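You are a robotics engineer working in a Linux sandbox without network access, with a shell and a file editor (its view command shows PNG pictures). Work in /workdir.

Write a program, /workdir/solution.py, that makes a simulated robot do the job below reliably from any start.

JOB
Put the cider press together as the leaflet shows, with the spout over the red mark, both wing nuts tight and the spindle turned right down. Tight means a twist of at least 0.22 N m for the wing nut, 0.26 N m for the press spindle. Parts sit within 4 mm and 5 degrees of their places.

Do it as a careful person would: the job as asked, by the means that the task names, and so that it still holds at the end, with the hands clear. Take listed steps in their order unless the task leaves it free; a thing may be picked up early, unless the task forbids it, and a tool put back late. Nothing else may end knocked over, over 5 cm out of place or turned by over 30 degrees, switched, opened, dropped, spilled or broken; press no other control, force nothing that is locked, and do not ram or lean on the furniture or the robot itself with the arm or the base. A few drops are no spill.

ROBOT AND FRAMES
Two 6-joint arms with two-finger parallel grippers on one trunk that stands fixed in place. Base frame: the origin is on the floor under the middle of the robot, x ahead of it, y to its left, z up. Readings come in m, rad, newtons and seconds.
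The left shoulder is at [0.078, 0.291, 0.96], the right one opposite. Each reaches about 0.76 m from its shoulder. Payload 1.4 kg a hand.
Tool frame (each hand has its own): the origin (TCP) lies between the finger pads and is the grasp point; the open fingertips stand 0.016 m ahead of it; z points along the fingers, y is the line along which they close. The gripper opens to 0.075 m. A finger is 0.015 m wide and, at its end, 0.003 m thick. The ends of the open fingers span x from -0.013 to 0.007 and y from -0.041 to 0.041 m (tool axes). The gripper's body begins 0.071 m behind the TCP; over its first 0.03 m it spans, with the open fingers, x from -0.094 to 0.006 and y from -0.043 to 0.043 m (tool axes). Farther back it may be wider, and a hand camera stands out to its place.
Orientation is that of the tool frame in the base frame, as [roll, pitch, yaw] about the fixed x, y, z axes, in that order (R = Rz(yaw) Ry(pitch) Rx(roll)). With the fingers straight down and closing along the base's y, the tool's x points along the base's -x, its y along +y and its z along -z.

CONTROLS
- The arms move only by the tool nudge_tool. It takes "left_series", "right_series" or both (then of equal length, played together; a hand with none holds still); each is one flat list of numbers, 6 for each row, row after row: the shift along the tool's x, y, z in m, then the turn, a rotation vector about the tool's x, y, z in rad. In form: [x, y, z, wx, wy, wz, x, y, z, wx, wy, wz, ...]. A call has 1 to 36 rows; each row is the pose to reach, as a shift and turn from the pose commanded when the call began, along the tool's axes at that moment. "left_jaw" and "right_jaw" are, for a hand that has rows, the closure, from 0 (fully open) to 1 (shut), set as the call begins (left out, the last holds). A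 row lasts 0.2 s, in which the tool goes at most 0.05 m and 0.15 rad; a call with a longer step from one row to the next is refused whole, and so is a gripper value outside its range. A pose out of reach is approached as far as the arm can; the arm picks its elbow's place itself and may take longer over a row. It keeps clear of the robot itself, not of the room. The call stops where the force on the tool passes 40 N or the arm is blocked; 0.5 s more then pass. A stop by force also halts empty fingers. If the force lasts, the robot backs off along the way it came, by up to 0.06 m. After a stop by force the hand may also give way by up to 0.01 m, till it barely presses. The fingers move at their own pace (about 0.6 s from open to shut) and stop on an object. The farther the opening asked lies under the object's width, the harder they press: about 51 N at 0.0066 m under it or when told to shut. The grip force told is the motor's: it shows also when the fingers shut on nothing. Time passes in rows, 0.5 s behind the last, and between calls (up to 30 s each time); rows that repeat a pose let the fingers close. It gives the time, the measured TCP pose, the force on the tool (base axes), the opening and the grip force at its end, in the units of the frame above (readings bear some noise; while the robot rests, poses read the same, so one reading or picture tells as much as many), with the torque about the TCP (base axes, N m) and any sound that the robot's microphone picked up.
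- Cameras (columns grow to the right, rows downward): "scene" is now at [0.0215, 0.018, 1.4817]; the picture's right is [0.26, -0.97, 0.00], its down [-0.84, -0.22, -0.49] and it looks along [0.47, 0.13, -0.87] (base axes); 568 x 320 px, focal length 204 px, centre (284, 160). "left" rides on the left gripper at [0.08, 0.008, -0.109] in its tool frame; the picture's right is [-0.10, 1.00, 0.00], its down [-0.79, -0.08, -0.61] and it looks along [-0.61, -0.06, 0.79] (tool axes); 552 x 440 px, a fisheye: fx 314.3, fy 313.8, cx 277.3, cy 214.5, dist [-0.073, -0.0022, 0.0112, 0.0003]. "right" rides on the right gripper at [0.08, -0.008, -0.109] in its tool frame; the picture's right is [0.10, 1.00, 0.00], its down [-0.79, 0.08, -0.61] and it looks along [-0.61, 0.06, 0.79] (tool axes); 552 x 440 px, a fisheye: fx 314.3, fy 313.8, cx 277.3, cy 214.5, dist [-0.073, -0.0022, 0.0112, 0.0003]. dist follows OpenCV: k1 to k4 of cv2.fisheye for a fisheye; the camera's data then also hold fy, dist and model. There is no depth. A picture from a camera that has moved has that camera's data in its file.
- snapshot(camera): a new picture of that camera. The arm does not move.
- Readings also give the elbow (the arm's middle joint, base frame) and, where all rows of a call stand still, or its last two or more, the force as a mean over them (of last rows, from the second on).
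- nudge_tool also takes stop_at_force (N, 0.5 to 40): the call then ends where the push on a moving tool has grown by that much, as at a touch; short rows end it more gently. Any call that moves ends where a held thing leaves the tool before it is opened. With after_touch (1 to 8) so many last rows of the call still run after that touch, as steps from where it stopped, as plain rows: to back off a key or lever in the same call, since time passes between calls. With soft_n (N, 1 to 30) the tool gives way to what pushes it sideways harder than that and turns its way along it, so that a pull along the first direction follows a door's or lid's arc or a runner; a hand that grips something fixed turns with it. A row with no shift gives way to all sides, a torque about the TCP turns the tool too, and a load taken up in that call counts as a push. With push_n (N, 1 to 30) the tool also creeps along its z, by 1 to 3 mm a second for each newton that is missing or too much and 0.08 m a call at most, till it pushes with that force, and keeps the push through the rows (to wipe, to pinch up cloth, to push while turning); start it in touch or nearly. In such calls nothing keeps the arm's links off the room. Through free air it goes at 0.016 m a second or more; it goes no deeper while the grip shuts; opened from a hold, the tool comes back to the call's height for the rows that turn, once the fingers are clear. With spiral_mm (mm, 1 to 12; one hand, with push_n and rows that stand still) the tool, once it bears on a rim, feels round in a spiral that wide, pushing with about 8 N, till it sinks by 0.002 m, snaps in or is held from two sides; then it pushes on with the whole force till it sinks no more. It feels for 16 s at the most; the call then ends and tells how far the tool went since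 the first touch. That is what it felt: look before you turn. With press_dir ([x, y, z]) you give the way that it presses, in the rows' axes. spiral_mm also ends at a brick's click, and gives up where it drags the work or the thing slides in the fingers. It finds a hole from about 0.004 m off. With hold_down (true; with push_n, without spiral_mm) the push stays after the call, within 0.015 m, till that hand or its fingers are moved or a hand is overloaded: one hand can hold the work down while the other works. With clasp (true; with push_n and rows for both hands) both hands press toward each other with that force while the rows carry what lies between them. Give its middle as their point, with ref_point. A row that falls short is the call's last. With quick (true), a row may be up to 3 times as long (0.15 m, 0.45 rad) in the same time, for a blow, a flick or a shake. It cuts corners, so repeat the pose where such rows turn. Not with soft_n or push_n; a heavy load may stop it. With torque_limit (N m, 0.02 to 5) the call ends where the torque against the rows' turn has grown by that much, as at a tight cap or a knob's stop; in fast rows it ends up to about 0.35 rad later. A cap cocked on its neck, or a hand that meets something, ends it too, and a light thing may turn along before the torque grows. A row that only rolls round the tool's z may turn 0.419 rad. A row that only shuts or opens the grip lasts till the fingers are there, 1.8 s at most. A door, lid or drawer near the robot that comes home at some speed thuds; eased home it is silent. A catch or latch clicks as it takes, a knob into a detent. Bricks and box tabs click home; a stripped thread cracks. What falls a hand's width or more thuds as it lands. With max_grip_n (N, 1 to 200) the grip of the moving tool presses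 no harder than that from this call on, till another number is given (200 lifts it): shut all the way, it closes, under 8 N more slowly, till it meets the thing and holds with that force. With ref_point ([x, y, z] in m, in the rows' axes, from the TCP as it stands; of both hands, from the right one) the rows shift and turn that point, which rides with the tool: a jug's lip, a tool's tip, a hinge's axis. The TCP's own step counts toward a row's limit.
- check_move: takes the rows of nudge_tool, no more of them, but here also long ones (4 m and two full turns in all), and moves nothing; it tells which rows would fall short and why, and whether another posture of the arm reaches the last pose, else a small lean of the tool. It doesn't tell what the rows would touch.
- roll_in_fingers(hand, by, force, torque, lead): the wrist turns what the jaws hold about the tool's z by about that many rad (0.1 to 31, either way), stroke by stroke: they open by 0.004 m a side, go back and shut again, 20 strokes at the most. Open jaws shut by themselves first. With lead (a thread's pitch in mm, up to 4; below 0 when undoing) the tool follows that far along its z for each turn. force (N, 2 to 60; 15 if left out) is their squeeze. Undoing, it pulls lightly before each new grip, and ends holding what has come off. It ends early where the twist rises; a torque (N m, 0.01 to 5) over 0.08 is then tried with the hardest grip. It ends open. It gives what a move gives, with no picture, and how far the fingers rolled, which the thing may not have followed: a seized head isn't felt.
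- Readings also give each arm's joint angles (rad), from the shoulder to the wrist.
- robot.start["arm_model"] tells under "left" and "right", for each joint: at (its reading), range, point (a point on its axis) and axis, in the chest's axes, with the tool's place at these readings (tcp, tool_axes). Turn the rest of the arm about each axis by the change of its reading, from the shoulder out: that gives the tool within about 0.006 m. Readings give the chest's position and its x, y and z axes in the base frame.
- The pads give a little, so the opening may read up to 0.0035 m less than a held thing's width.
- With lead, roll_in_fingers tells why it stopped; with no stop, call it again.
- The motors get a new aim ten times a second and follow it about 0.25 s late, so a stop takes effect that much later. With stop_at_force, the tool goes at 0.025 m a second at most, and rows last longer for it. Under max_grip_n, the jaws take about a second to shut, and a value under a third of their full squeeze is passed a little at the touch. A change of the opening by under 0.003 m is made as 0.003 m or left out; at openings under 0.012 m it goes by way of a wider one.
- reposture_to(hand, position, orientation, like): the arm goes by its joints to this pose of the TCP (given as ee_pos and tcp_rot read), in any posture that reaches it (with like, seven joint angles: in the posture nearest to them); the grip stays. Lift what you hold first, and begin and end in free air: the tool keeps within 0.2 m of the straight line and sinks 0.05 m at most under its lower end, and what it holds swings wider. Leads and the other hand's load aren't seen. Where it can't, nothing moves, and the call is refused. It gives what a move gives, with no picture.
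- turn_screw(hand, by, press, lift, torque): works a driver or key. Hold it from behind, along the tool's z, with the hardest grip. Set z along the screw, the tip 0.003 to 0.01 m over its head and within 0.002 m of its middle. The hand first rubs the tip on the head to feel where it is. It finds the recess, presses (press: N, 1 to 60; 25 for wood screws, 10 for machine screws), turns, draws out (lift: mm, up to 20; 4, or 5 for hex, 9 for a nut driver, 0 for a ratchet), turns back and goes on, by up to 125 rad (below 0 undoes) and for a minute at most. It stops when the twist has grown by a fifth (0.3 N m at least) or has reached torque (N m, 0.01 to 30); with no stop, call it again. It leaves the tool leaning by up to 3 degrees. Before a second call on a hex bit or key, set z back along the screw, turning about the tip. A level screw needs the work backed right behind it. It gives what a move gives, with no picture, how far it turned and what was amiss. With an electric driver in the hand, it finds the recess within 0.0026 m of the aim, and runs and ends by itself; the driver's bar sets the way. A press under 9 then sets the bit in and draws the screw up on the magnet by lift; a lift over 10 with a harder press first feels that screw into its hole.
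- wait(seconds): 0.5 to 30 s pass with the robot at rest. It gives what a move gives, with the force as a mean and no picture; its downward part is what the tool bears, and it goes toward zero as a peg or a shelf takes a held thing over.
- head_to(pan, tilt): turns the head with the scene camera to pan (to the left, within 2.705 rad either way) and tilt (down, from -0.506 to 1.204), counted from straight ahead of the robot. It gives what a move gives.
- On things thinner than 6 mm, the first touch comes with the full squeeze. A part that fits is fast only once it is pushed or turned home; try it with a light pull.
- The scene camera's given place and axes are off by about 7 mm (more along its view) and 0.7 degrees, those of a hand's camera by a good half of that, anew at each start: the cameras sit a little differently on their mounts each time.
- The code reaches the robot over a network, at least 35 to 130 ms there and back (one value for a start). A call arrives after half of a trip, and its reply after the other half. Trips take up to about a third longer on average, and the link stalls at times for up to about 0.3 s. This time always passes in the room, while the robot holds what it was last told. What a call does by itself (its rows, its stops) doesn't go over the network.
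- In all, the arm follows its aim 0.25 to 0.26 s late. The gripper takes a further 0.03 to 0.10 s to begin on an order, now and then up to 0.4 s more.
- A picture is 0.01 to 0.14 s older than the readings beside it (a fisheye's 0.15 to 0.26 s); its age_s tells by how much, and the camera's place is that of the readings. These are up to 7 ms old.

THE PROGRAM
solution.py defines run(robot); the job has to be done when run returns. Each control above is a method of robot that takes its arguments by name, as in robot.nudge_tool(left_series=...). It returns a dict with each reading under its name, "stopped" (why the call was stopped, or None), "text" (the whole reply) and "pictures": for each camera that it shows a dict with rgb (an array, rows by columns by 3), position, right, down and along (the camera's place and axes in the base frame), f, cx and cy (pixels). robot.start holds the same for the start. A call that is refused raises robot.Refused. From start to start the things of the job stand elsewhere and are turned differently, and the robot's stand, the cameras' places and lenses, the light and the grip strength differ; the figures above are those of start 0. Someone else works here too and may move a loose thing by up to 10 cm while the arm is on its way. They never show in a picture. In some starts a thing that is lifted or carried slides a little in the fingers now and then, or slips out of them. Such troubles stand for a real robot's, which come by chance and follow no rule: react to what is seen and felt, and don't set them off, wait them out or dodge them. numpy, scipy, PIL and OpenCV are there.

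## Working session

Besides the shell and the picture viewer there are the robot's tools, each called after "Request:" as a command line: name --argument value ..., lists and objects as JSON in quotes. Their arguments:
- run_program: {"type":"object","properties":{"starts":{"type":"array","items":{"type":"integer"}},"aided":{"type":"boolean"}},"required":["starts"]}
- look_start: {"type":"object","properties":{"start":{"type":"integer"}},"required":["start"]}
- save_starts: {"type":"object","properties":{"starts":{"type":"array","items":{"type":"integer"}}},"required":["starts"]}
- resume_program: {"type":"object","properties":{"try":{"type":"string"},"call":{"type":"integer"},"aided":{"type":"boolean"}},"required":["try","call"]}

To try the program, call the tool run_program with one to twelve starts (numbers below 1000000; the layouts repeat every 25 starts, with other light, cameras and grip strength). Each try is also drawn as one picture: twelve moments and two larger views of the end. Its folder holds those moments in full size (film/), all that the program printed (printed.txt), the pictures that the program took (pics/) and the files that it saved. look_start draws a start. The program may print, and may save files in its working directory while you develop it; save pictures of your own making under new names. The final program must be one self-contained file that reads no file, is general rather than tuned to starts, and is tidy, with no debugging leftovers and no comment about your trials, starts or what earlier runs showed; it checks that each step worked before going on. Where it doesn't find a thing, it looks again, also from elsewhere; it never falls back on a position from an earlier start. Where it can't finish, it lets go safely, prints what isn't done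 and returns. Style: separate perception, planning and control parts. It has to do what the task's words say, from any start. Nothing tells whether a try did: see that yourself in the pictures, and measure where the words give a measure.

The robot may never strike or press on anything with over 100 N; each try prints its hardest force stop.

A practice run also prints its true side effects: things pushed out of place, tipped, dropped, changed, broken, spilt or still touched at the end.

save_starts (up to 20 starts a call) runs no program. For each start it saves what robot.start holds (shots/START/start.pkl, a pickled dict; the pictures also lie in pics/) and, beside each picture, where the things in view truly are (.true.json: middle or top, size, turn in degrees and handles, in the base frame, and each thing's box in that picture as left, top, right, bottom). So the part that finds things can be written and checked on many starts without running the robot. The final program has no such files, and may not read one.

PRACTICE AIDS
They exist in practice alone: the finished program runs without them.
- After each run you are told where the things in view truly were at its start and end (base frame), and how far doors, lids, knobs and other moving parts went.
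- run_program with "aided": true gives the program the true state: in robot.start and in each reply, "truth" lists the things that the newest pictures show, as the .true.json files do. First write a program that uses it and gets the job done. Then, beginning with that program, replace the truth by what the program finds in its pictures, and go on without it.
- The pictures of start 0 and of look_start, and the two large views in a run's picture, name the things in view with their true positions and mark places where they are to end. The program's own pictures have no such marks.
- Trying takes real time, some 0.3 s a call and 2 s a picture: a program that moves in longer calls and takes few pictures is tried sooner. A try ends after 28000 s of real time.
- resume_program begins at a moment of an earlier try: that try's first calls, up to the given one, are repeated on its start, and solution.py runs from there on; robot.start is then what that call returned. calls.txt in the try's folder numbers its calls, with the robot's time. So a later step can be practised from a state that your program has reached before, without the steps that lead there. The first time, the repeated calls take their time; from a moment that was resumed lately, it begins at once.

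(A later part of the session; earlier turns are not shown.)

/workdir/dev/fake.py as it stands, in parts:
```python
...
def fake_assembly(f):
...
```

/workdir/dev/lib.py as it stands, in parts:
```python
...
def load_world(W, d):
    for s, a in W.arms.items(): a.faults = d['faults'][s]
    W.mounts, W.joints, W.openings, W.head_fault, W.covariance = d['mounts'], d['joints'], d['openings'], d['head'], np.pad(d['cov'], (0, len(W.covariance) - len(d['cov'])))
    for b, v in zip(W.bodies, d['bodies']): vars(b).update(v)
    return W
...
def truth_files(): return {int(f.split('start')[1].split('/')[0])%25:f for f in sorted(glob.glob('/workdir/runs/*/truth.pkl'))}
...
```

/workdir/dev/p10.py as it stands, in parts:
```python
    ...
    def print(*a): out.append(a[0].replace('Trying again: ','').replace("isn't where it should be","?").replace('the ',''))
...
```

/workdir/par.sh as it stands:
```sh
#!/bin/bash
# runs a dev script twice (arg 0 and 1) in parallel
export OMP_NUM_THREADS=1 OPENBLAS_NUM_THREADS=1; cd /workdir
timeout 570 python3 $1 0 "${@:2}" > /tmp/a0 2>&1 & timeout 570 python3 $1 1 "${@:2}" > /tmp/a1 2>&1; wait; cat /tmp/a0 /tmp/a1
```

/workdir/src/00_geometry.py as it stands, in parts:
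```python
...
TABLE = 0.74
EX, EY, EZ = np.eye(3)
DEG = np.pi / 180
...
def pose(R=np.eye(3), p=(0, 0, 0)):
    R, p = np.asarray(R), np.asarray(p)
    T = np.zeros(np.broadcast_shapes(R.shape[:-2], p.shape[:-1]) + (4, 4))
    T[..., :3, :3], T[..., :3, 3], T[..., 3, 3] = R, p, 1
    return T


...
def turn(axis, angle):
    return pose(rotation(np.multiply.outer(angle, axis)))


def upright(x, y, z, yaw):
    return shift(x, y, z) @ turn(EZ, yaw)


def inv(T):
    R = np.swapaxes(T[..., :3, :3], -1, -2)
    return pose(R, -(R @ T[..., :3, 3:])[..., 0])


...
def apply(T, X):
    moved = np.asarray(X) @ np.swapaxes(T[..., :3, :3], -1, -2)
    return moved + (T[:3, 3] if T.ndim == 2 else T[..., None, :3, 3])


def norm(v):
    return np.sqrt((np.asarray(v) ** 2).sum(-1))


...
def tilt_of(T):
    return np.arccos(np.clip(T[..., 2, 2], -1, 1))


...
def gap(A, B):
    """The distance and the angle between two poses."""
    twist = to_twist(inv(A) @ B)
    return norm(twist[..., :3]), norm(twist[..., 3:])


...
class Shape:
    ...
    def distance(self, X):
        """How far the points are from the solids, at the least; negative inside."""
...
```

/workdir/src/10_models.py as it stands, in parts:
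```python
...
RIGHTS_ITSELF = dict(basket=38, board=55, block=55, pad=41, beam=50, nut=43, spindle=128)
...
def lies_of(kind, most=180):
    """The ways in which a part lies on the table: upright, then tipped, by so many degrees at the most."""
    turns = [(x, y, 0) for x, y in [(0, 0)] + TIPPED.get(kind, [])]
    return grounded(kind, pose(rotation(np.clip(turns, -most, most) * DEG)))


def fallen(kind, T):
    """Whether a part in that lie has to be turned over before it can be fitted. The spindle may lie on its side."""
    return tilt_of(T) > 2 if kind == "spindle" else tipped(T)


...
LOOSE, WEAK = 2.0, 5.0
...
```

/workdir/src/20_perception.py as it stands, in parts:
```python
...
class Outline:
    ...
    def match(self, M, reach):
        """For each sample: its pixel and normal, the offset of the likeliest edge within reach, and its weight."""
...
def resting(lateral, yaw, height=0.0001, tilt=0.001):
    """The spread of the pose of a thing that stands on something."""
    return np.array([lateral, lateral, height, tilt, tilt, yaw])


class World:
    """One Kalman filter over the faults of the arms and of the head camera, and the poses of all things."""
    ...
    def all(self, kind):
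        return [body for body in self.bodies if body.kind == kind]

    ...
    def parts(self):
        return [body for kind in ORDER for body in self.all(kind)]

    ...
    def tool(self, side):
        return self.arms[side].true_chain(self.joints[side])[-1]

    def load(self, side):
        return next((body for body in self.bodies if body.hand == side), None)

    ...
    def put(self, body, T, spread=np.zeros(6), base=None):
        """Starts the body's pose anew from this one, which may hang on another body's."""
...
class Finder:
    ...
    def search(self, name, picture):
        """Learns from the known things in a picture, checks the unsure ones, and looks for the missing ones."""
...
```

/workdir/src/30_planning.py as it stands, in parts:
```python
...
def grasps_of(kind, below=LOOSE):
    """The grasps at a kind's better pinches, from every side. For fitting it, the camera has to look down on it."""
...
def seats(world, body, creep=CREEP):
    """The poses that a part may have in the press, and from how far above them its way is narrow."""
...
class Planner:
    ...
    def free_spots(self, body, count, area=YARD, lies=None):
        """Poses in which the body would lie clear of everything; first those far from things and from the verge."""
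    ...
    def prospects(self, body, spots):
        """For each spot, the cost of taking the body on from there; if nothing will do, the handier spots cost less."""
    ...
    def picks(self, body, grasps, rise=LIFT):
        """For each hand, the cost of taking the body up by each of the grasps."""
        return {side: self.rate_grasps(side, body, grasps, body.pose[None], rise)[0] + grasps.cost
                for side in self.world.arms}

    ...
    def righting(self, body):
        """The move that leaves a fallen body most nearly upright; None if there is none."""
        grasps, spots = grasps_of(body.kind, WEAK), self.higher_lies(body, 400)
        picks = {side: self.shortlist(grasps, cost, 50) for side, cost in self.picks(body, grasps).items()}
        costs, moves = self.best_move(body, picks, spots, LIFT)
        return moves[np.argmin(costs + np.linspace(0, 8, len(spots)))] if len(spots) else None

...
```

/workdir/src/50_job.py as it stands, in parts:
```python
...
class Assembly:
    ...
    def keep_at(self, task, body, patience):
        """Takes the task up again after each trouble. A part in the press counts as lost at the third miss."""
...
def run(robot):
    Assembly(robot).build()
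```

View /workdir/view/a.png

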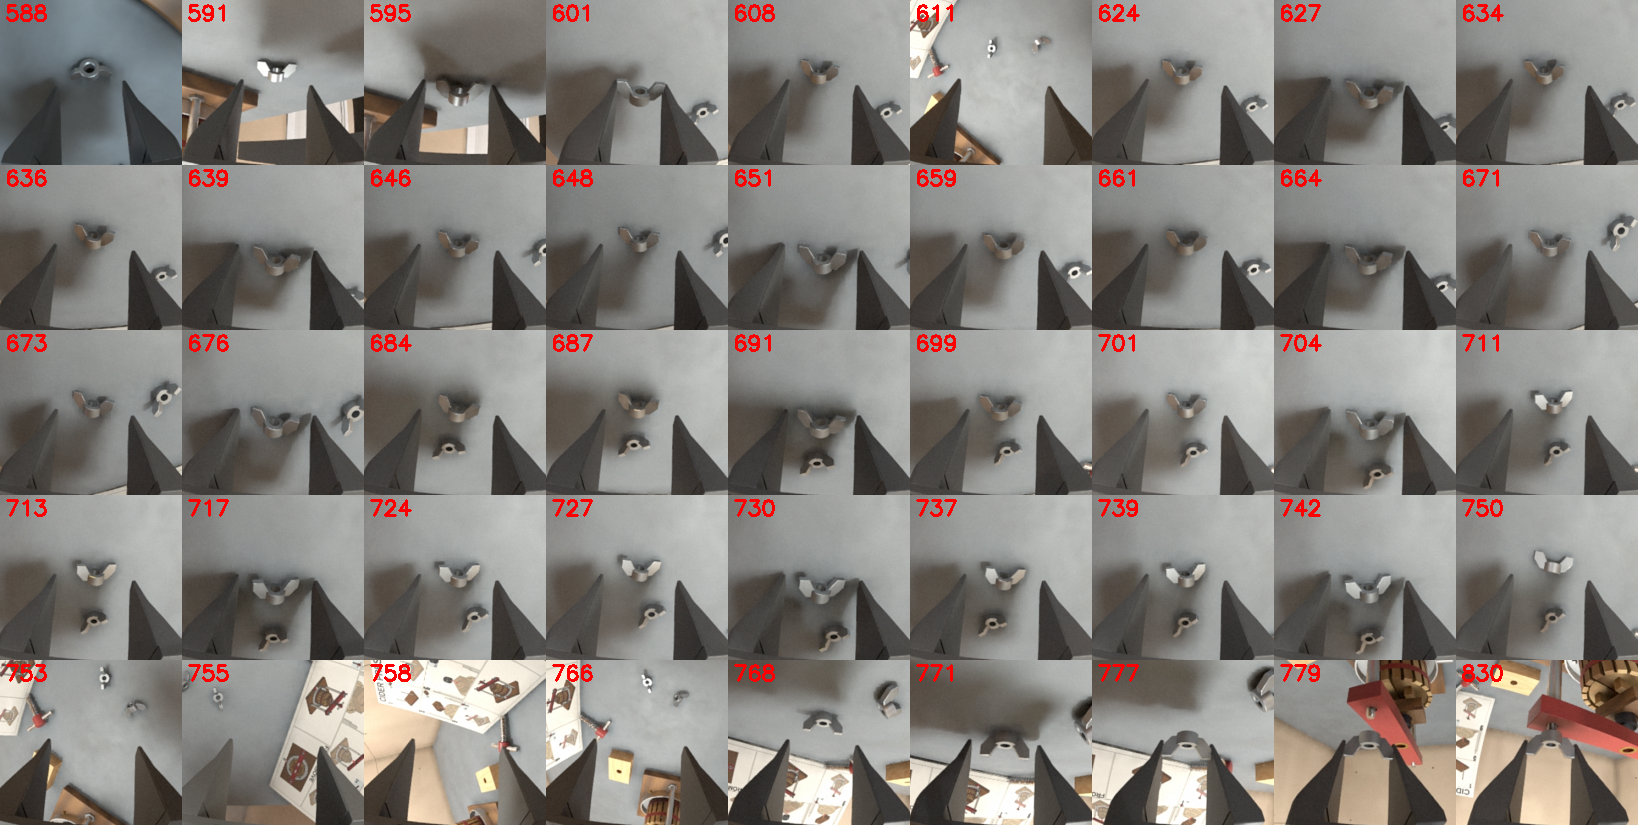

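```bash
cd /workdir && cat > dev/s20.py <<'E'
import glob,re,sys
for d in sorted(glob.glob('/workdir/runs/'+sys.argv[1]+'_start*')):
    try: L=open(d+'/log.txt').read().split('\n')
    except: continue
    out=[];cur=None
    for l in L:
        m=re.match(r'> transfer (\w+) (\w) w(\d+) lean (-?\d+) final True',l)
        if m: cur=m[1]; out.append(f' {cur[:3]}:{m[2]}{m[4]}') if cur in sys.argv[2:] else 0; first=True
        if cur not in sys.argv[2:]: continue
        if l.startswith('> enters'): out.append('+' if 'True' in l else '-')
        if l.startswith('> centred'):
            v=[float(x) for x in re.search(r'\[(.*?)\]',l)[1].split()]; out.append(f"{'c' if 'True' in l else 'x'}{((abs(v[0])-102)**2+v[1]**2)**.5:.1f}")
        if l.startswith('> stroke'): first=False
        if l.startswith('> twist') and first: out.append('T'+l.split()[2])
        if l.startswith('PRINT Trying'): out.append('!')
    print(d[-12:-9]+d[-4:],''.join(out))
E
python3 dev/s20.py '03[1468]' pan basket board | awk '{printf "%-75s%s",$0,(NR%2?"":"\n")}'; python3 dev/s20.py '03[1468]' nut | awk '{printf "%-75s%s",$0,(NR%2?"":"\n")}'; sed -n 156,275p src/10_models.py
```

```text
031t175  pan:l38+ bas:l23+ boa:l23+ boa:r0+                                031t179  pan:l7+ bas:l38+ boa:l8! boa:l8+ boa:l8+                          
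031t180  pan:l38! pan:l38+ bas:l23+ boa:r22+ boa:r30+                      031t181  pan:l15+ bas:l30+ boa:l30+ boa:l8+                                
031t183  pan:l22+ bas:l22+ boa:l0+ boa:l0-+! boa:r30+                      031t186  pan:l23+ bas:l22+ boa:l23+ boa:l8! boa:l30-+                      
031t189  pan:l15+ bas:l7+ boa:r23+ boa:r30+                                031t190  pan:l8+ bas:l23+ boa:l7+ boa:l15+                                 
031t197  pan:l7! pan:l7-+ bas:l30+ boa:r38+ boa:l38-+                      031t198  pan:l8+ bas:l30+ boa:l8+ boa:l8-+!!!!!!!                          
034t202  pan:l23+ bas:l38+ boa:r45+! boa:r37-+                             034t203  pan:l15+ bas:l22+ boa:l7+ boa:l23-+                               
034t207  pan:l15+ bas:l7+ boa:l8+ boa:l8+                                  034t209  pan:l8!! pan:l15! pan:l15! pan:l15! pan:l15!! pan:l15! pan:l23+ bas:l30+ boa:l8+ boa:l23+!
034t211  pan:l22+ bas:l22+ boa:r45+ boa:l22+ boa:l0+                       034t212  pan:l8-+ bas:l23+ boa:l0+ boa:l7-+                                
034t213  pan:l15+ bas:l30+ boa:l23+ boa:r8-+                               034t217  pan:l7+ bas:l30+ bas:l22+ boa:l0--+ boa:l7+ boa:l23+              
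034t218  pan:l23+ bas:l23+ boa:r30+ boa:l22-+ boa:r23+ boa:l22-+ boa:r22+  034t219  pan:l23+ bas:l30+ boa:l8+ boa:l8! boa:l7-+                        
036t220  pan:l22+ bas:l23+ boa:l30+ boa:l23+                               036t221  pan:l22+ bas:l30-+ boa:r37-+ boa:r22+                             
036t223  pan:l7-+ bas:l30+ boa:l7+ boa:l15+!                               036t224  pan:l15+ bas:l23+ boa:r38-+ boa:l8+                               
036t226  pan:l23+ bas:l8+ boa:l8+ boa:l0-+                                 036t234  pan:l8-+ bas:l30! bas:l23+ boa:l8+ boa:l0+ boa:l23+               
036t235  pan:l7-+ bas:l30+ boa:l8+ boa:l8+                                 036t236  pan:l23-+ bas:l22+ boa:l23+! boa:r38+ boa:l8-+                    
036t241  pan:l15! pan:l15! pan:l15+ bas:l38! bas:l22+ boa:l8+ boa:l8+      036t242  pan:l7+ bas:l22-+ boa:l0-+ boa:l7+                                
038t243  pan:l23+ bas:l23+ boa:r30+ boa:l23---- boa:l22+                   038t244  pan:l15+ bas:l30+ bas:l22+ boa:l7+ boa:r38+                       
038t251  pan:l22+ bas:l8+ boa:l8+ boa:l0+ boa:l0+                          038t253  pan:l15+ bas:l23+ boa:l30+ boa:l7-+                               
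038t259  pan:l8+ bas:l30+ boa:l8+ boa:l23+                                 038t260  pan:l8+ bas:l30+ bas:l23+ boa:l8+ boa:l8! boa:l0-+                
038t261  pan:l22+ bas:l23+ boa:l23+ boa:l22+ boa:l30+                      038t262  pan:l8-+ bas:l23+ boa:l0+ boa:l0+                                 
038t263  pan:l15+ bas:l30+ boa:l23+ boa:l8+                                038t266  pan:l15! pan:l7+ pan:l7+ bas:l38! bas:l37+ boa:l8+ boa:l7-+       
031t175  nut:r15c0.4T80c0.5 nut:r30c0.6T49c0.3                             031t179  nut:l38c0.4T90c0.9 nut:l15c0.6T80c1.0                             
031t180  nut:r23c0.2T49c0.6 nut:l45c0.6T50c0.5                             031t181  nut:r30c1.3T49c1.0 nut:l8c1.8T90c0.8!                             
031t183  nut:r23c0.4T29c0.4 nut:l45c0.7T70c1.2                             031t186  nut:r45c1.0T80c1.0 nut:l15c0.6T60c0.7                             
031t189  nut:r22c0.9T80c0.5 nut:l15c0.3T69c0.8                             031t190  nut:r37c0.7T40c0.7 nut:l45c0.2T89c0.7                             
031t197  nut:r30c0.2T39c0.7 nut:l23c0.6T80c0.1                             031t198  nut:r30c0.6T39c1.2 nut:l30c0.5T79c1.1                             
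034t202  nut:l15c0.4T79c0.6 nut:r30c0.7T59c0.9                             034t203  nut:l15c0.6T79c0.1 nut:l30c1.5T80c0.8!!                           
034t207  nut:r37c1.3c1.3 nut:l15c0.3T129c0.7!                              034t209  nut:l8c0.5T90c0.6 nut:r30c0.4T59c0.6!                             
034t211  nut:r30c0.9T40c2.2 nut:l22c1.2T60c0.8!                            034t212  nut:r30c0.6T79c2.7 nut:l15c1.0T69c0.3                             
034t213  nut:r15c0.7c0.6 nut:r30c1.0T29c0.6!!                              034t217  nut:l22c1.3T60c1.0 nut:r30! nut:r30c0.6T40c0.5                    
034t218  nut:r22c0.6T59c0.7 nut:r45c0.7T39c0.8                             034t219  nut:r37c0.3T49c0.4 nut:l45c0.5T39c0.5!                            
036t220  nut:l15c0.3T110c0.5 nut:l16c0.7T80c0.9                            036t221  nut:r23c0.8T59c0.9 nut:r45 nut:r45 nut:r45 nut:r45!!!!! nut:l30c0.5T79c0.8
036t223  nut:r30c1.7c1.8 nut:l22c0.2T79c0.1                                036t224  nut:l15c0.5T79c0.9 nut:l7c1.3T40c0.9                              
036t226  nut:r38c0.8T39c1.6 nut:l45c0.5T50c0.8                             036t234  nut:l8c0.4T99c0.9 nut:l15! nut:r30c0.3c0.4                        
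036t235  nut:r38c0.7c0.8 nut:l15c1.4T70c0.4!                               036t236  nut:r30c0.9T49c0.5 nut:l15c0.6T79c0.2!                            
036t241  nut:r37c1.1T29c0.3 nut:l15c0.5c0.4                                036t242  nut:l30! nut:r38x1.5c1.1c1.2 nut:l15c0.7T109c0.6                  
038t243  nut:r23x2.2c1.2T49c1.2 nut:r45c0.4T40c0.3                         038t244  nut:l30c1.0T39c1.3 nut:l45c0.9T40c0.8!!                           
038t251  nut:r38x2.6c0.1c0.1 nut:l45c0.9T50c0.6                            038t253  nut:l15c0.8T89c0.9 nut:l30c1.0T89c0.8                             
038t259  nut:l8c0.7T99c0.9 nut:r30c0.5T29c0.0                              038t260  nut:r37c1.7c1.5 nut:l15c0.5T59c1.2                                
038t261  nut:r30c0.4T48c0.4 nut:l15c1.7c1.8                                038t262  nut:r30c0.9T70c0.7 nut:l15c0.3T59c0.9!                            
038t263  nut:r15c0.0T79c0.8 nut:r30c0.8c0.8!                               038t266  nut:r37c1.0T30c1.3 nut:l15c0.4T59c0.8                             
ORDER = ("pan", "basket", "board", "block", "pad", "beam", "nut", "spindle")      # as in the leaflet
STACK, VESSELS = ORDER[:5], ORDER[:2]

# The colours that a part shows at some of its points.
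PAINT = dict(
    frame=[("red", [(x, -0.08, BASE_TOP) for x in (-0.008, 0, 0.008)]),
           ("wood", [(x, y, BASE_TOP) for x in (-0.1, 0.1) for y in (-0.06, -0.04, 0.04, 0.06)])],
    pan=[("grey", [(x, y, PAN_FLOOR) for x in (-0.03, 0.03) for y in (-0.03, 0.03)])],
    basket=[("wood", [(x, y, PULP) for x in (-0.02, 0.02) for y in (-0.02, 0.02)])],
    board=[("wood", [(x, y, 0.01) for x in (-0.02, 0, 0.02) for y in (0.01, 0.03)])],
    block=[("wood", [(x, y, 0.011) for x in (-0.012, 0.012) for y in (-0.025, 0, 0.025)])],
    pad=[("grey", [(x, y, 0.011) for x in (-0.006, 0.006) for y in (-0.006, 0.006)])],
    beam=[("red", [(x, 0, 0.009) for x in (-0.08, -0.06, -0.04, 0.04, 0.06, 0.08)])],
    nut=[("grey", [(-0.015, 0, 0.014), (-0.007, 0, 0.006), (0, 0, 0.005), (0.007, 0, 0.006), (0.015, 0, 0.014)])],
    spindle=[("red", [(x, y, BAR_Z) for x in (-0.004, 0.004) for y in (-0.004, 0.004)])],
    rest=[("wood", [(x, y, 0.025) for x in (-0.03, 0.03) for y in (-0.015, 0.015)])],
    leaflet=[("grey", [(x, 0.154 * t, 0.265 * t) for x in np.linspace(-0.2, 0.2, 9) for t in (0.1, 0.5, 0.9)])])

# The share of its edges that a picture shows of a part that is clearly there.
CLEARLY = dict(frame=0.52, pan=0.42, basket=0.48, board=0.57, block=0.62, pad=0.58, beam=0.6, nut=0.42, spindle=0.42,
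               rest=0.62, leaflet=0.6)

# How a part may come to lie on the table, other than upright: turned by so many degrees about its x or its y.
TIPPED = dict(basket=[(90, 0)], board=[(90, 0), (126, 0), (180, 0), (-137, 0)], block=[(90, 0), (0, 90)], pad=[(90, 0)],
              beam=[(90, 0)], nut=[(90, 0), (122.5, 0), (180, 0)], spindle=[(84, 0), (180, 0)])

# From up to so many degrees a part falls back into a lie from which it can be fitted.
RIGHTS_ITSELF = dict(basket=38, board=55, block=55, pad=41, beam=50, nut=43, spindle=128)


def grounded(kind, turns):
    """The poses of a part that is turned so, touches the plane z = 0 and has its middle over the origin."""
    shape = SHAPES[kind]
    return np.array([shift(*-apply(T, shape.middle)[:2], -min(apply(T, shape.samples[:, 0])[:, 2].min(), 0)) @ T
                     for T in turns])


def lies_of(kind, most=180):
    """The ways in which a part lies on the table: upright, then tipped, by so many degrees at the most."""
    turns = [(x, y, 0) for x, y in [(0, 0)] + TIPPED.get(kind, [])]
    return grounded(kind, pose(rotation(np.clip(turns, -most, most) * DEG)))


def fallen(kind, T):
    """Whether a part in that lie has to be turned over before it can be fitted. The spindle may lie on its side."""
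    return tilt_of(T) > 2 if kind == "spindle" else tipped(T)


def usual_lies_of(kind):
    return lies_of(kind)[~fallen(kind, lies_of(kind))]


def all_lies_of(kind):
    """The ways in which a part lies on the table, with one side on something else, or wholly on the frame's base."""
    lies, slants = lies_of(kind), np.array([-28, -14, 14, 28]) * DEG
    slanted = [slant @ pose(lie[:3, :3]) for lie in lies for axis in (EX, EY) for slant in turn(axis, slants)]
    return np.vstack([lies, grounded(kind, slanted), shift(z=BASE_TOP) @ lies])


def propped(kind, T):
    """Whether a part in that lie would need more than the table under it."""
    return (np.abs((shift(z=-TABLE) @ T)[..., None, 2, :] - lies_of(kind)[:, 2]) @ [1, 1, 1, 10]).min(-1) > 0.15


def round_pinches(count, radius, z, width):
    axes = [np.array([np.cos(a), np.sin(a), 0]) for a in np.arange(count) * (2 if radius else 1) * np.pi / count]
    return [(radius * axis + z * EZ, axis, width, 0) for axis in axes]


# Where a part can be pinched: the point, the line along which the fingers close, the width, and a penalty.
# A LOOSE pinch doesn't hold the part true enough to fit it, and a WEAK one only serves to drag it.
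LOOSE, WEAK = 2.0, 5.0
PINCHES = dict(
    pan=round_pinches(24, PAN_RIM, 0.016, 0.003),
    basket=round_pinches(20, BASKET_RIM, 0.082, 0.007),
    board=[((x, RIB_Y, 0.024), EY, 0.012, 15 * abs(x)) for x in (-0.018, -0.009, 0, 0.009, 0.018)]
    + [((0, RIB_Y, 0.026), EX, 0.056, 1.0), ((0, 0.023, 0.006), EY, 0.044, LOOSE)]
    + [((x, y, 0.007), EZ, 0.014, LOOSE) for y in (0.007, 0.036) for x in (-0.012, 0.012)],
    block=[((0, y, 0.012), EX, 0.044, 15 * abs(y)) for y in (-0.02, -0.01, 0, 0.01, 0.02)]
    + [((0, y, 0.014), EX, 0.044, LOOSE) for y in (-0.028, 0.028)]
    + [((x, y, 0.011), EZ, 0.022, LOOSE) for x in (-0.01, 0.01) for y in (-0.024, 0.024)],
    pad=round_pinches(12, 0, 0.016, 0.03),
    beam=[((x, 0, 0.009), EY, 0.032, 20 * abs(x) if abs(x) < 0.05 else WEAK) for x in np.arange(-7, 8) * 0.015]
    + [((0.02, y, 0.009), EZ, 0.018, LOOSE) for y in (-0.006, 0.006)],
    nut=[((0, 0, 0.0055), rotation(a * EZ) @ EY, 0.018, abs(a)) for a in np.arange(-2, 3) * 0.25]
    + [((0, 0, 0.015), EX, 0.04, 0.2)] + [((0, y, 0.012), EX, 0.04, LOOSE) for y in (-0.002, 0.002)],
    spindle=[((0, 0, SPINDLE_TOP - 0.009), EY, 0.026, 0.3)]
    + [((0, 0, z), rotation(a * EZ) @ EX, 0.014, 0.6 - 8 * z if z > 0.02 else WEAK)
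       for z in (0.008, 0.018, 0.028, 0.038, 0.048) for a in np.arange(-3, 4) * 0.2]
    + [((x, 0, BAR_Z), rotation(a * EX) @ EZ, 0.009, LOOSE) for x in (-0.028, 0.028) for a in np.arange(-3, 4) * 0.2])

# How a screw is turned: the pitch, the height over the table at which it is home, and the pinches across its axis,
# each with the fingers' yaw, the height of their lowest corner, how far above that they bear, and the width.
Thread = namedtuple("Thread", "pitch home twists")
THREADS = dict(
    nut=Thread(0.00125, SHOULDER + BEAM_TOP, [(np.pi / 2, 0.009, 0.0065, 0.04)]
               + [(yaw, 0.0035, 0.0045, 0.018) for yaw in np.arange(-2, 3) * 0.17]),
    spindle=Thread(0.005, 0.172, [(yaw, 0.071, 0.006, 0.026) for yaw in np.arange(-3, 4) * 0.17]))

OPEN = 0.075
EYE = (0.08, 0, -0.109)     # about where the camera sits, in the tool's axes
PAD_CORNERS = np.array([(-0.0314, 0, -0.018), (-0.0139, 0, 0.008), (-0.0052, 0, 0.016), (0.0053, 0, 0.016),
                        (0.0053, 0, -0.018)])


def finger_outline(side, eye):
    """The open fingers as the hand's camera sees them."""
    S = Shape(0.0015)
    inner = list(PAD_CORNERS[:4]) + [(0.0053, 0.0027, 0.016)]
    for finger, thickness in ((-1, (0.0066, 0.0128, 0.0215, 0.0252)), (1, (0.007, 0.0133, 0.022, 0.0268))):
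        outer = [(0.0032, y, z) for y, z in zip(thickness, (0, -0.02, -0.04, -0.052))]
        points = (np.array(inner + outer) + OPEN / 2 * EY) * [1, finger if side == "right" else -finger, 1]
            S.line(a, b, unit(eye - a))
    return S.finish()


def gripper_shape(opening):
    S = Shape(0.01)
    waist = [(-0.02, 0, 0), (0.0055, 0, 0), (0.004, 0.007, 0), (-0.02, 0.005, 0)]
```

```bash
cd /workdir && sed -n 213,240p src/00_geometry.py; cat > dev/s21.py <<'E'
exec(open('/workdir/dev/lib.py').read())
import re
rows=[]
for d in sorted(glob.glob('/workdir/runs/03[01468]_start*')+glob.glob('/workdir/runs/029_start*')):
    L=open(d+'/log.txt').read().split('\n'); run=os.path.basename(d); cur=None; fails=0; el=None
    for l in L:
        m=re.match(r'> transfer (\w+) (\w) w(\d+) lean (-?\d+) final (\w+)',l)
        if m: cur=m[1] if m[5]=='True' else None; fails=0; el=None; w=int(m[3])
        m=re.match(r'  see#(\d+)',l)
        if m: n=int(m[1])
        if not cur: continue
        if l.startswith('> line_up') and el is None:
            dd,name,_=pickle.load(open(f'{d}/state/{n:03d}.pkl','rb')); W=load_world(World(),dd); b=W.load(name)
            C=W.tool(name)@W.mounts[name]; eye=apply(inv(b.pose),W.mounts[name][:3,3]); el=eye[2]-2*b.shape.middle[2]
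            line=apply(W.tool(name),np.multiply.outer(np.linspace(0.2,0.9,15),W.mounts[name][:3,3])); rod=W['frame'].shape.distance(apply(inv(W['frame'].pose),line)).min()
            second=sum(o.fitted for o in W.all(b.kind))
        if l.startswith('> enters False'): fails+=1
        if l.startswith('> let_go') and 'TRUE' in l and el is not None:
            v=[np.array(x.split(),float) for x in re.findall(r'\[(.*?)\]',l)]
            rows.append((cur,run[:3]+run[-3:],w,second,el*1e3,rod*1e3,fails,norm((v[0]-v[1])[:2]),norm(v[1][:2]))); cur=None
for kind in ('pan','basket','board','block','pad','beam'):
    R=[r for r in rows if r[0]==kind and r[8]<20]; A=np.array([r[2:] for r in R])
    for lo,hi in ((0,35),(35,50),(50,65),(65,85),(85,200)):
        B=A[(A[:,2]>=lo)&(A[:,2]<hi)]
        if len(B): print(kind,f'eye {lo}-{hi} n{len(B)} rod<12:{(B[:,3]<12).sum()} fails {B[:,4].mean():.2f} esterr {B[:,5].mean():.1f}/{B[:,5].max():.1f} true {B[:,6].mean():.1f}/{B[:,6].max():.1f}')
A=np.array([r[2:] for r in rows if r[0]=='board'])
for sec in (0,1):
  for w in (12,56):
    for lo,hi in ((0,12),(12,22),(22,200)):
        B=A[(A[:,3]>=lo)&(A[:,3]<hi)&(A[:,1]==sec)&(A[:,0]==w)]
        if len(B): print('board',sec,'w',w,f'rod {lo}-{hi} n{len(B)} fails {B[:,4].mean():.2f} esterr {B[:,5].mean():.1f}')
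E
python dev/s21.py
```

```text
    def distance(self, X):
        """How far the points are from the solids, at the least; negative inside."""
        least = np.full(len(X), np.inf)
        for planes in self.hulls:
            least = np.minimum(least, (planes[:, :3] @ X.T + planes[:, 3:]).max(0))
        for _, back, radius, z0, z1, bore, _ in self.cylinders:
            P = apply(back, X)
            side, end = np.maximum(r - radius, bore - r if bore else -1), np.maximum(P[:, 2] - z1, z0 - P[:, 2])
            least = np.minimum(least, np.where((side > 0) & (end > 0), np.hypot(side, end), np.maximum(side, end)))
        return least

    def apart(self, T):
        """How far the model's edges get from all its edges when it is moved so; a symmetry counts for nothing."""
        return cKDTree(self.samples[:, 0]).query(apply(T, self.samples[:, 0]))[0].max()

    def finish(self):
        """Notes the model's extent."""
        points = self.samples[:, 0]
        self.middle = (points.min(0) + points.max(0)) / 2
        self.radius = norm(points - self.middle).max() + 0.002
        sparse = points[np.unique((points / (self.radius / 8)).round(), axis=0, return_index=True)[1]]
        self.bulk = np.vstack([sparse, self.middle + (sparse[::3] - self.middle) * [0.5, 0.5, 1]])
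        self.marks = points[[f(points[:, axis]) for axis in range(3) for f in (np.argmin, np.argmax)]]
        return self
pan eye 0-35 n2 rod<12:0 fails 0.00 esterr 1.2/1.5 true 1.2/1.4
pan eye 35-50 n1 rod<12:0 fails 0.00 esterr 3.5/3.5 true 3.0/3.0
pan eye 50-65 n3 rod<12:0 fails 0.00 esterr 1.1/1.7 true 1.7/3.0
pan eye 65-85 n31 rod<12:0 fails 0.13 esterr 0.8/2.2 true 1.3/3.0
pan eye 85-200 n24 rod<12:0 fails 0.25 esterr 0.5/1.0 true 1.2/3.0
basket eye 35-50 n4 rod<12:0 fails 0.00 esterr 1.1/1.6 true 1.1/1.4
basket eye 50-65 n24 rod<12:0 fails 0.04 esterr 1.0/1.6 true 1.3/2.2
basket eye 65-85 n28 rod<12:0 fails 0.04 esterr 0.9/1.9 true 0.9/2.2
basket eye 85-200 n7 rod<12:0 fails 0.00 esterr 0.7/1.1 true 0.9/2.2
board eye 0-35 n5 rod<12:0 fails 0.20 esterr 1.2/2.1 true 1.4/2.8
board eye 35-50 n10 rod<12:4 fails 0.30 esterr 1.8/3.0 true 1.4/3.2
board eye 50-65 n17 rod<12:7 fails 0.12 esterr 1.2/2.8 true 1.4/2.2
board eye 65-85 n30 rod<12:8 fails 0.10 esterr 0.9/3.1 true 1.3/3.6
board eye 85-200 n69 rod<12:0 fails 0.22 esterr 0.9/3.0 true 1.5/4.1
block eye 0-35 n7 rod<12:0 fails 0.00 esterr 0.5/0.8 true 1.3/3.2
block eye 35-50 n1 rod<12:0 fails 0.00 esterr 1.1/1.1 true 1.4/1.4
block eye 50-65 n5 rod<12:0 fails 0.00 esterr 0.7/1.2 true 1.2/3.0
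block eye 65-85 n22 rod<12:0 fails 0.00 esterr 0.7/1.3 true 1.0/2.2
block eye 85-200 n34 rod<12:0 fails 0.00 esterr 0.8/1.6 true 1.4/3.6
pad eye 0-35 n5 rod<12:0 fails 0.00 esterr 1.1/1.3 true 1.2/2.0
pad eye 35-50 n8 rod<12:0 fails 0.12 esterr 0.6/1.1 true 1.5/2.8
pad eye 50-65 n6 rod<12:0 fails 0.00 esterr 0.8/1.2 true 2.4/4.1
pad eye 65-85 n18 rod<12:0 fails 0.06 esterr 0.8/1.6 true 1.5/2.8
pad eye 85-200 n23 rod<12:0 fails 0.00 esterr 0.5/1.1 true 1.7/5.0
beam eye 0-35 n2 rod<12:0 fails 0.00 esterr 0.9/1.1 true 1.0/1.0
beam eye 35-50 n12 rod<12:0 fails 0.08 esterr 1.1/2.7 true 0.8/1.4
beam eye 50-65 n3 rod<12:0 fails 0.00 esterr 0.9/1.2 true 1.1/1.4
beam eye 65-85 n16 rod<12:0 fails 0.19 esterr 1.0/2.0 true 1.0/1.4
beam eye 85-200 n28 rod<12:0 fails 0.14 esterr 0.7/1.7 true 0.9/1.4
board 0 w 12 rod 0-12 n7 fails 0.00 esterr 1.2
board 0 w 12 rod 12-22 n16 fails 0.12 esterr 1.1
board 0 w 12 rod 22-200 n40 fails 0.10 esterr 0.7
board 0 w 56 rod 22-200 n3 fails 0.00 esterr 0.8
board 1 w 12 rod 0-12 n12 fails 0.25 esterr 1.1
board 1 w 12 rod 12-22 n13 fails 0.46 esterr 1.2
board 1 w 12 rod 22-200 n33 fails 0.36 esterr 1.1
board 1 w 56 rod 22-200 n8 fails 0.12 esterr 1.7
```

```bash
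cd /workdir && cat dev/p3.py; echo ------; cat dev/p9.py; echo ------; cat dev/p10.py; echo -----; cat src/40_control.py
```

```text
exec(open('/workdir/dev/fake.py').read())
import traceback,builtins,resource
F=truth_files(); args=sys.argv[2:]; screws='s' in args; only=[a for a in args if a.isalpha() and a!='s']
for k in ([int(a) for a in args if a.isdigit()] or sorted(F))[int(sys.argv[1])::2]:
    A=fake_assembly(F[k]); W=A.world; t=time.time(); out=[]; A.get_ready=lambda:0; A.survey=lambda *a:0
    def print(*a):
        if A.log[-1:]!=[m:='!'+a[0][14:40]] and 'together' not in a[0]: A.log.append(m)
    if not screws: A.screw_down=lambda b:True
    keep=A.keep_at
    def keep_at(task,b,n):
        A.log.clear(); t1=time.time(); A.strokes=0
        try:
            if only and b.kind not in only and task==A.fit: raise Trouble('skip')
            keep(task,b,n)
        except Exception as e:
            if not isinstance(e,Trouble): traceback.print_exc(limit=-3)
            A.log.append('X'); W.put(b,seats(W,b)[0][0],resting(0.001,0.01)); b.fitted=True
            for h in A.hands.values(): A.robot.T[h.side]=h.arm.overhead(0.22,0.5*h.arm.sign,1.06); h._read(A.robot.reply()); h.aim=h.reading
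        if (not only or b.kind in only) and task in (A.fit,A.fetch): out.append((b.kind[:3] if task==A.fit else 'early')+' '+''.join(A.log)+(f'+{A.strokes}' if A.strokes>1 else '')+(f'({time.time()-t1:.0f}s)' if time.time()-t1>8 else ''))
    A.keep_at=keep_at; A.build()
    builtins.print(k,'|'.join(out),f'{time.time()-t:.0f}s sim {A.robot.t:.0f}s',flush=True)
builtins.print("rss",resource.getrusage(0).ru_maxrss//1024)
------
"""every tipped lie of every kind, offline: p9.py par [kinds] [layouts]"""
exec(open('/workdir/dev/fake.py').read())
import traceback,builtins
F=truth_files(); args=sys.argv[2:]; kinds=[a for a in args if a.isalpha()] or list(TIPPED)
rng=np.random.default_rng(1)
for k in ([int(a) for a in args if a.isdigit()])[int(sys.argv[1])::2]:
  out=[]
  for kind in kinds:
    for lie in lies_of(kind)[fallen(kind,lies_of(kind))]:
        A=fake_assembly(F[k]); W=A.world; b=W[kind]
        for o in W.parts()[:W.parts().index(b)]: W.put(o,seats(W,o)[0][0],resting(0.001,0.01)); o.fitted=True
        b.pose=rng.choice(A.planner.free_spots(b,3000,YARD,lie[None])); t=time.time()
        def survey(*a):
            # it falls into the nearest stable lie
            T=last[0]; L=lies_of(kind); up=T[2,:3]; c=apply(T,b.shape.middle); i=np.argmax(L[:,2,:3]@up+0.25*(np.arange(len(L))==(kind=="spindle")))
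            W.put(b,upright(c[0],c[1],TABLE,yaw_of(T))@L[i],resting(0.001,0.01)); b.sure=True; A.log.append(f'>{tilt_of(T)/DEG:.0f}>{tilt_of(L[i])/DEG:.0f} ')
        last=[None]; fg=A.finder.forget
        def forget(o): last[0]=o.pose; fg(o)
        A.finder.forget=forget; A.survey=survey; A.screw_down=lambda b:True
        def print(*a):
            if A.log[-1:]!=[m:='!'+a[0][14:40]]: A.log.append(m)
        try: A.keep_at(A.fit,b,8)
        except Trouble: A.log.append('XXX')
        out.append(f'{kind[:3]}{tilt_of(lie)/DEG:.0f} '+''.join(A.log))
  builtins.print(k,' | '.join(out),flush=True)
------
"""fault injection in the kinematic stand-in: looks fail, moves stop, loads slide and slip"""
exec(open('/workdir/dev/fake.py').read())
import traceback,builtins,collections
F=truth_files(); args=sys.argv[2:]; seed=int(os.environ.get('SEED',0))
for k in [int(a) for a in args][int(sys.argv[1])::2]:
    A=fake_assembly(F[k]); W=A.world; r=A.robot; t=time.time(); A.get_ready=lambda:0; rng=np.random.default_rng(k+100*seed); out=[]
    def print(*a): out.append(a[0].replace('Trying again: ','').replace("isn't where it should be","?").replace('the ',''))
    true={}; forget=A.finder.forget
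    def fg(b):
        for o in W.known(): true[o]=o.pose,o.fitted
        forget(b)
    A.finder.forget=fg
    def survey(*a):
        for b in W.bodies:
            if b.pose is None:
                T,fit=true[b]; W.put(b,T); b.sure=True
        for b in W.bodies:
            if not b.fitted and b.kind in ORDER and propped(b.kind,b.pose) and not (b.kind=='spindle' and b.pose[2,3]<TABLE+0.01):
                W.put(b,A.planner.free_spots(b,1,lies=lies_of(b.kind) if b.kind in('nut','board','pad') else usual_lies_of(b.kind))[0])
            b.sure=True
    A.survey=survey
    def observe(name,pic,dou=()):
        for b in W.known(): b.support=0.8
        for b in dou:
            if rng.random()<0.06: b.support=0.1
            if b.hand and rng.random()<0.06: b.pose=shift(rng.normal(0,0.004),0,rng.normal(0,0.003))@turn(EY,rng.normal(0,0.1))@b.pose
    W.observe=W.learn=observe
    nudge=r.nudge_tool
    def nt(**kw):
        side='left' if 'left_series' in kw else 'right'; u=rng.random()
        if u<0.02 or (u<0.035 and W.load(side)):
            rows=np.array(kw[side+'_series']).reshape(-1,6); kw[side+'_series']=rows[:rng.integers(len(rows))+1].ravel()
            rep=nudge(**kw); rep['stopped']='force' if u<0.02 else 'it left the tool'; return rep
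        return nudge(**kw)
    r.nudge_tool=nt
    for kind in THREADS: THREADS[kind]=THREADS[kind]._replace(pitch=dict(nut=0.005,spindle=0.015)[kind])
    try: A.build()
    except Exception: out.append(traceback.format_exc(limit=-4))
    builtins.print(k,f'{time.time()-t:.0f}s',' | '.join(f'{n}x '*(n>1)+m[-700:] for m,n in ((m,len(list(g))) for m,g in itertools.groupby(out))).replace('arm was stopped on its way: force','stop').replace('hand met something','met').replace('slipped out of fingers','slip').replace('The press is put together, and both nuts and spindle are tight.','OK').replace('.',''),flush=True)
-----


# ======================================================================== control

class Hand:
    """One arm with its gripper and camera. Poses are true ones, unless they are called readings or aims."""

    def __init__(self, robot, world, side):
        self.robot, self.world, self.side = robot, world, side
        self.arm = world.arms[side]
        self._read(robot.start)
        self.aim = self.reading
        self.field = Picture(robot.start["pictures"][side])     # later marks what the camera sees past the open fingers
        self.nominal_mount = inv(self.reading) @ self.field.given

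    @property
    def tool(self):
        return self.world.tool(self.side)

    @property
    def joints(self):
        return self.world.joints[self.side]

    def _read(self, reply):
        def value(name):
            return np.array(reply[f"{self.side}_{name}"], float)

        self.reply = reply
        self.reading = pose(Rotation.from_euler("xyz", value("tcp_rot")).as_matrix(), value("ee_pos"))
        self.opening = float(value("gripper_width"))
        self.world.arm_moved(self.side, self.arm.ideal_joints(self.reading)[0], self.opening)

    def readings_for(self, T):
        q, margin = self.arm.joints(T)
        if np.min(margin) < 0:
            raise Trouble(f"a pose is out of the {self.side} arm's reach")
        return self.arm.chain(q)[-1]

    def send(self, aims, opening=None, **options):
        """Runs through the aims, one a row. Returns why the robot stopped, or None."""
        if opening is not None:
            options[f"{self.side}_jaw"] = float(np.clip(1 - opening / OPEN, 0, 1))
        for first in range(0, len(aims), 36):
            part = np.asarray(aims[first:first + 36])
            options[f"{self.side}_series"] = to_twist(inv(self.aim) @ part).ravel().tolist()
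            try:
                self._read(self.robot.nudge_tool(**options))
            except self.robot.Refused as refusal:
                raise Trouble(f"a move was refused: {refusal}") from None
            distance, angle = gap(part[-1], self.reading)
            astray = distance > 0.025 or angle > 0.3
            self.aim = self.reading if self.reply["stopped"] or astray else part[-1]
            load = self.world.load(self.side)
            if load and ("left the tool" in (self.reply["stopped"] or "") or self.opening < load.width - 0.008):
                self.world.put(load, self.world.place_of(load))
                raise Trouble(f"the {load.kind} slipped out of the fingers", load)
            if self.reply["stopped"] or astray:
                return self.reply["stopped"] or "the arm fell short"
        return None

    def paced(self, aims, speed, rests=1):
        """Picks rows from closely spaced aims: at most that many m a row, with a gentle start and end."""
        aims = np.concatenate([self.aim[None], aims])
        distance, angle = gap(aims[:-1], aims[1:])
        progress = np.r_[0, np.cumsum(np.maximum(distance / speed, angle / min(4 * speed, 0.12)))]
        count = int(np.ceil(progress[-1])) + (progress[-1] > 0.4) or 1
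        steps = np.minimum(np.minimum(np.arange(count), np.arange(count)[::-1]) + 1, 2)
        rows = []
        for at in np.cumsum(steps) / steps.sum() * progress[-1]:
            i = min(np.searchsorted(progress, at, "right"), len(aims) - 1)
            share = (at - progress[i - 1]) / (progress[i] - progress[i - 1] + 1e-12)
            rows.append(between(aims[i - 1], aims[i], min(1, share)))
        return rows + [aims[-1]] * rests

    def travel(self, path, speed=0.04, opening=None):
        """Goes through closely spaced joint angles in free air. If it meets something, it goes some way back."""
        aims = self.arm.chain(path)[-1]
        stopped = self.send(self.paced(aims, speed), opening)
        if stopped:
            reached = (np.abs(path - self.joints) @ self.arm.LEVERS).argmin()
            self.send(self.paced(aims[reached::-1][:40], 0.01))
            raise Trouble(f"the {self.side} arm was stopped on its way: {stopped}")
        self.trim()

    def trim(self):
        """In free air, what the reading is off the aim is partly sag or drift; this takes it into account."""
        self.aim = between(self.aim, self.reading, 0.6)

    def follow(self, poses, speed, **options):
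        """Goes through closely spaced poses. Returns why the robot stopped, or None."""
        return self.send(self.paced(self.readings_for(poses), speed), **options)

    def slide(self, T, speed=0.01, **options):
        """Goes straight to a pose. Returns why the robot stopped, or None."""
        aims = between(self.aim, self.readings_for(T), np.linspace(0, 1, 11)[1:])
        return self.send(self.paced(aims, speed), **options)

    def glide(self, T, speed=0.015, tolerance=np.inf, about=(0, 0, 0)):
        """Goes straight to a pose through free air, and corrects until a point of the tool is near enough."""
        for _ in range(3):
            stopped = self.slide(T, speed)
            miss = norm(apply(self.tool, about) - apply(T, about))
            if stopped or min(miss, gap(self.tool, T)[0]) > tolerance + 0.005:
                raise Trouble(f"the {self.side} hand met something")
            self.trim()
            if miss < tolerance:
                break

    def grip(self, opening):
        self.send([self.aim], opening)

    def ease_shut(self):
        """Closes slowly before it squeezes, so that a thing which lies askew isn't flung round."""
        for force in (5, 200):
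            self.send([self.aim], 0, max_grip_n=force)

    def relax(self):
        """Stops pressing on what the held thing touches, so that the hand doesn't jump when it opens."""
        self.send([self.reading] * 2)

    def back_off(self, way):
        """Goes by that shift, or by as much of it as is within reach."""
        for share in (1, 0.6, 0.3):
            T = pose(p=share * way) @ self.tool
            if self.arm.joints(T)[1] > 0.01:
                self.slide(T, 0.012)
                return self.trim()

    def look(self):
        picture = Picture(self.robot.snapshot(camera=self.side)["pictures"][self.side])
        self.reading = picture.given @ inv(self.nominal_mount)
        self.world.arm_moved(self.side, self.arm.ideal_joints(self.reading)[0], self.opening)
        return picture

    def learn_mount(self, pictures):
        mount = self.world.mounts[self.side] = find_mount(self.side, self.nominal_mount, [self.field] + pictures)
        self.field.leave_out(gripper_shape(OPEN), mount, 0.0015)
        self.field.usable = cv2.erode(self.field.usable.astype(np.uint8), np.ones((35, 35))) > 0
```

```bash
cd /workdir && cat > dev/p11.py <<'E'
"""fallen parts, offline: p11.py par kind count"""
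exec(open('/workdir/dev/fake.py').read())
import traceback,builtins
F=truth_files(); kind=sys.argv[2]
for trial in range(int(sys.argv[3]))[int(sys.argv[1])::2]:
    rng=np.random.default_rng(trial); k=1 if trial==0 else int(rng.integers(25)); L=lies_of(kind)[fallen(kind,lies_of(kind))]; lie=L[(trial+1)%len(L)]
    A=fake_assembly(F[k]); W=A.world; b=W[kind]
    for o in W.parts()[:W.parts().index(b)]: W.put(o,seats(W,o)[0][0],resting(0.001,0.01)); o.fitted=True
    c=W['frame'].pose[:2,3]
    b.pose=rng.choice(A.planner.free_spots(b,3000,(c-0.25,c+0.25),lie[None])); t=time.time(); at=b.pose[:2,3].round(2)
    def survey(*a):
        T=last[0]; L=lies_of(kind); up=T[2,:3]; c=apply(T,b.shape.middle); L=np.vstack([L,L@turn(EZ,np.pi)]) if kind!='board' else L
        i=0 if tilt_of(T)<(RIGHTS_ITSELF[kind]+1)*DEG and kind!='spindle' else np.argmax(L[:,2,:3]@up+0.25*(np.arange(len(L))==(kind=="spindle")))
        P=upright(c[0],c[1],TABLE,np.arange(72)*5*DEG)@L[i]
        W.put(b,P[gap(P,T)[1].argmin()],resting(0.001,0.01)); b.sure=True; A.log.append(f'>{tilt_of(T)/DEG:.0f}>{tilt_of(L[i])/DEG:.0f} ')
    last=[None]; fg=A.finder.forget
    def forget(o): last[0]=o.pose; fg(o)
    A.finder.forget=forget; A.survey=survey; A.screw_down=lambda b:True
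    def print(*a):
        if A.log[-1:]!=[m:='!'+a[0][14:40]]: A.log.append(m)
    try: A.keep_at(A.fit,b,12)
    except Trouble: A.log.append('XXX')
    builtins.print(trial,k,at,f'{tilt_of(lie)/DEG:.0f}',''.join(m[:2]+' ' if m[0]=='H' else m for m in A.log),f'{time.time()-t:.0f}s',flush=True)
E
./par.sh dev/p11.py nut 24
```

```text
0 1 [0.24 0.11] 123 Hl l40>43>0 l15 11s
2 20 [0.39 0.46] 90 l38>24>0 l8 4s
4 18 [0.33 0.19] 180 l45>123>123 l32>43>0 l22 4s
6 11 [0.66 0.17] 123 !no hand gets at the nut.>123>123 Hl Hl l40>43>0 l22 20s
8 17 [0.62 0.28] 90 Hl l30>24>0 l15 8s
10 19 [0.47 0.09] 180 l38>123>123 r40>43>0 r30 4s
12 15 [0.42 0.38] 123 Hl l40>43>0 l15 11s
14 3 [ 0.27 -0.02] 90 l38>24>0 l15 15s
16 13 [0.53 0.22] 180 l38>123>123 l40>43>0 l7 4s
18 22 [ 0.52 -0.03] 123 Hr r40>43>0 r30 12s
20 22 [0.63 0.26] 90 Hl l30>24>0 l15 8s
22 19 [ 0.39 -0.03] 180 l45>123>123 Hl l40>43>0 l8 12s
1 11 [ 0.68 -0.12] 180 r45>123>123 r40>43>0 r30 4s
3 20 [0.5 0. ] 123 Hr r40>43>0 r30 10s
5 16 [ 0.49 -0.03] 90 r8>43>0 l30 3s
7 23 [0.3  0.19] 180 l45>123>123 Hl l40>43>0 l15 9s
9 10 [0.31 0.26] 123 Hl r40>43>0 r38 11s
11 3 [0.65 0.29] 90 l22>34>0 l15 2s
13 22 [0.53 0.41] 180 l38>123>123 r33>43>0 r30 3s
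15 23 [0.64 0.33] 123 Hl Hl l40>43>0 r30 9s
17 18 [ 0.67 -0.03] 90 !no hand gets at the nut.>90>90 !no hand gets at the nut.>90>90 !no hand gets at the nut.>90>90 !no hand gets at the nut.>90>90 !no hand gets at the nut.>90>90 !no hand gets at the nut.>90>90 !no hand gets at the nut.>90>90 !no hand gets at the nut.>90>90 !no hand gets at the nut.>90>90 !no hand gets at the nut.>90>90 !no hand gets at the nut.>90>90 !no hand gets at the nut.XXX 121s
19 14 [ 0.5  -0.02] 180 r45>123>123 Hl r40>43>0 r22 11s
21 7 [0.23 0.43] 123 l32>43>0 r30 7s
23 0 [0.5  0.26] 90 l45>0>0 l8 3s
```

```bash
cd /workdir && cat > dev/a22.py <<'E'
exec(open('/workdir/dev/fake.py').read())
F=truth_files()
for yaw in (-119,61):
    A=fake_assembly(F[1]); W=A.world; P=A.planner; b=min(W.all('nut'),key=lambda b:b.pose[1,3])
    for o in W.parts()[:7]: W.put(o,seats(W,o)[0][0],resting(0.001,0.01)); o.fitted=True
    for dz,tx,ty in ((0,0,0),(-0.0005,0,0),(0,2,0),(0,-2,0),(0,0,2),(0,0,5)):
        b.pose=upright(0.452,-0.113,TABLE+dz,yaw*DEG)@turn(EX,tx*DEG)@turn(EY,ty*DEG)@lies_of('nut')[2]
        g=grasps_of('nut',WEAK); pk=P.picks(b,g); m=P.righting(b)
        print(yaw,dz,tx,ty,{s:int(np.isfinite(c).sum()) for s,c in pk.items()},m and (m.side,round(tilt_of(m.goal)/DEG)),P.prospects(b,b.pose[None]))
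E
python dev/a22.py
```

```text
-119 0 0 0 {'left': 3, 'right': 10} ('right', 43) [4.344]
-119 -0.0005 0 0 {'left': 3, 'right': 10} ('right', 43) [4.236]
-119 0 2 0 {'left': 4, 'right': 12} ('left', 43) [4.051]
-119 0 -2 0 {'left': 4, 'right': 12} ('left', 34) [4.536]
-119 0 0 2 {'left': 1, 'right': 8} ('right', 43) [20.333]
-119 0 0 5 {'left': 0, 'right': 0} None [20.338]
61 0 0 0 {'left': 3, 'right': 11} None [20.329]
61 -0.0005 0 0 {'left': 3, 'right': 11} None [20.325]
61 0 2 0 {'left': 3, 'right': 10} ('right', 90) [20.326]
61 0 -2 0 {'left': 4, 'right': 13} None [20.332]
61 0 0 2 {'left': 2, 'right': 8} None [20.325]
61 0 0 5 {'left': 0, 'right': 0} None [20.319]
```

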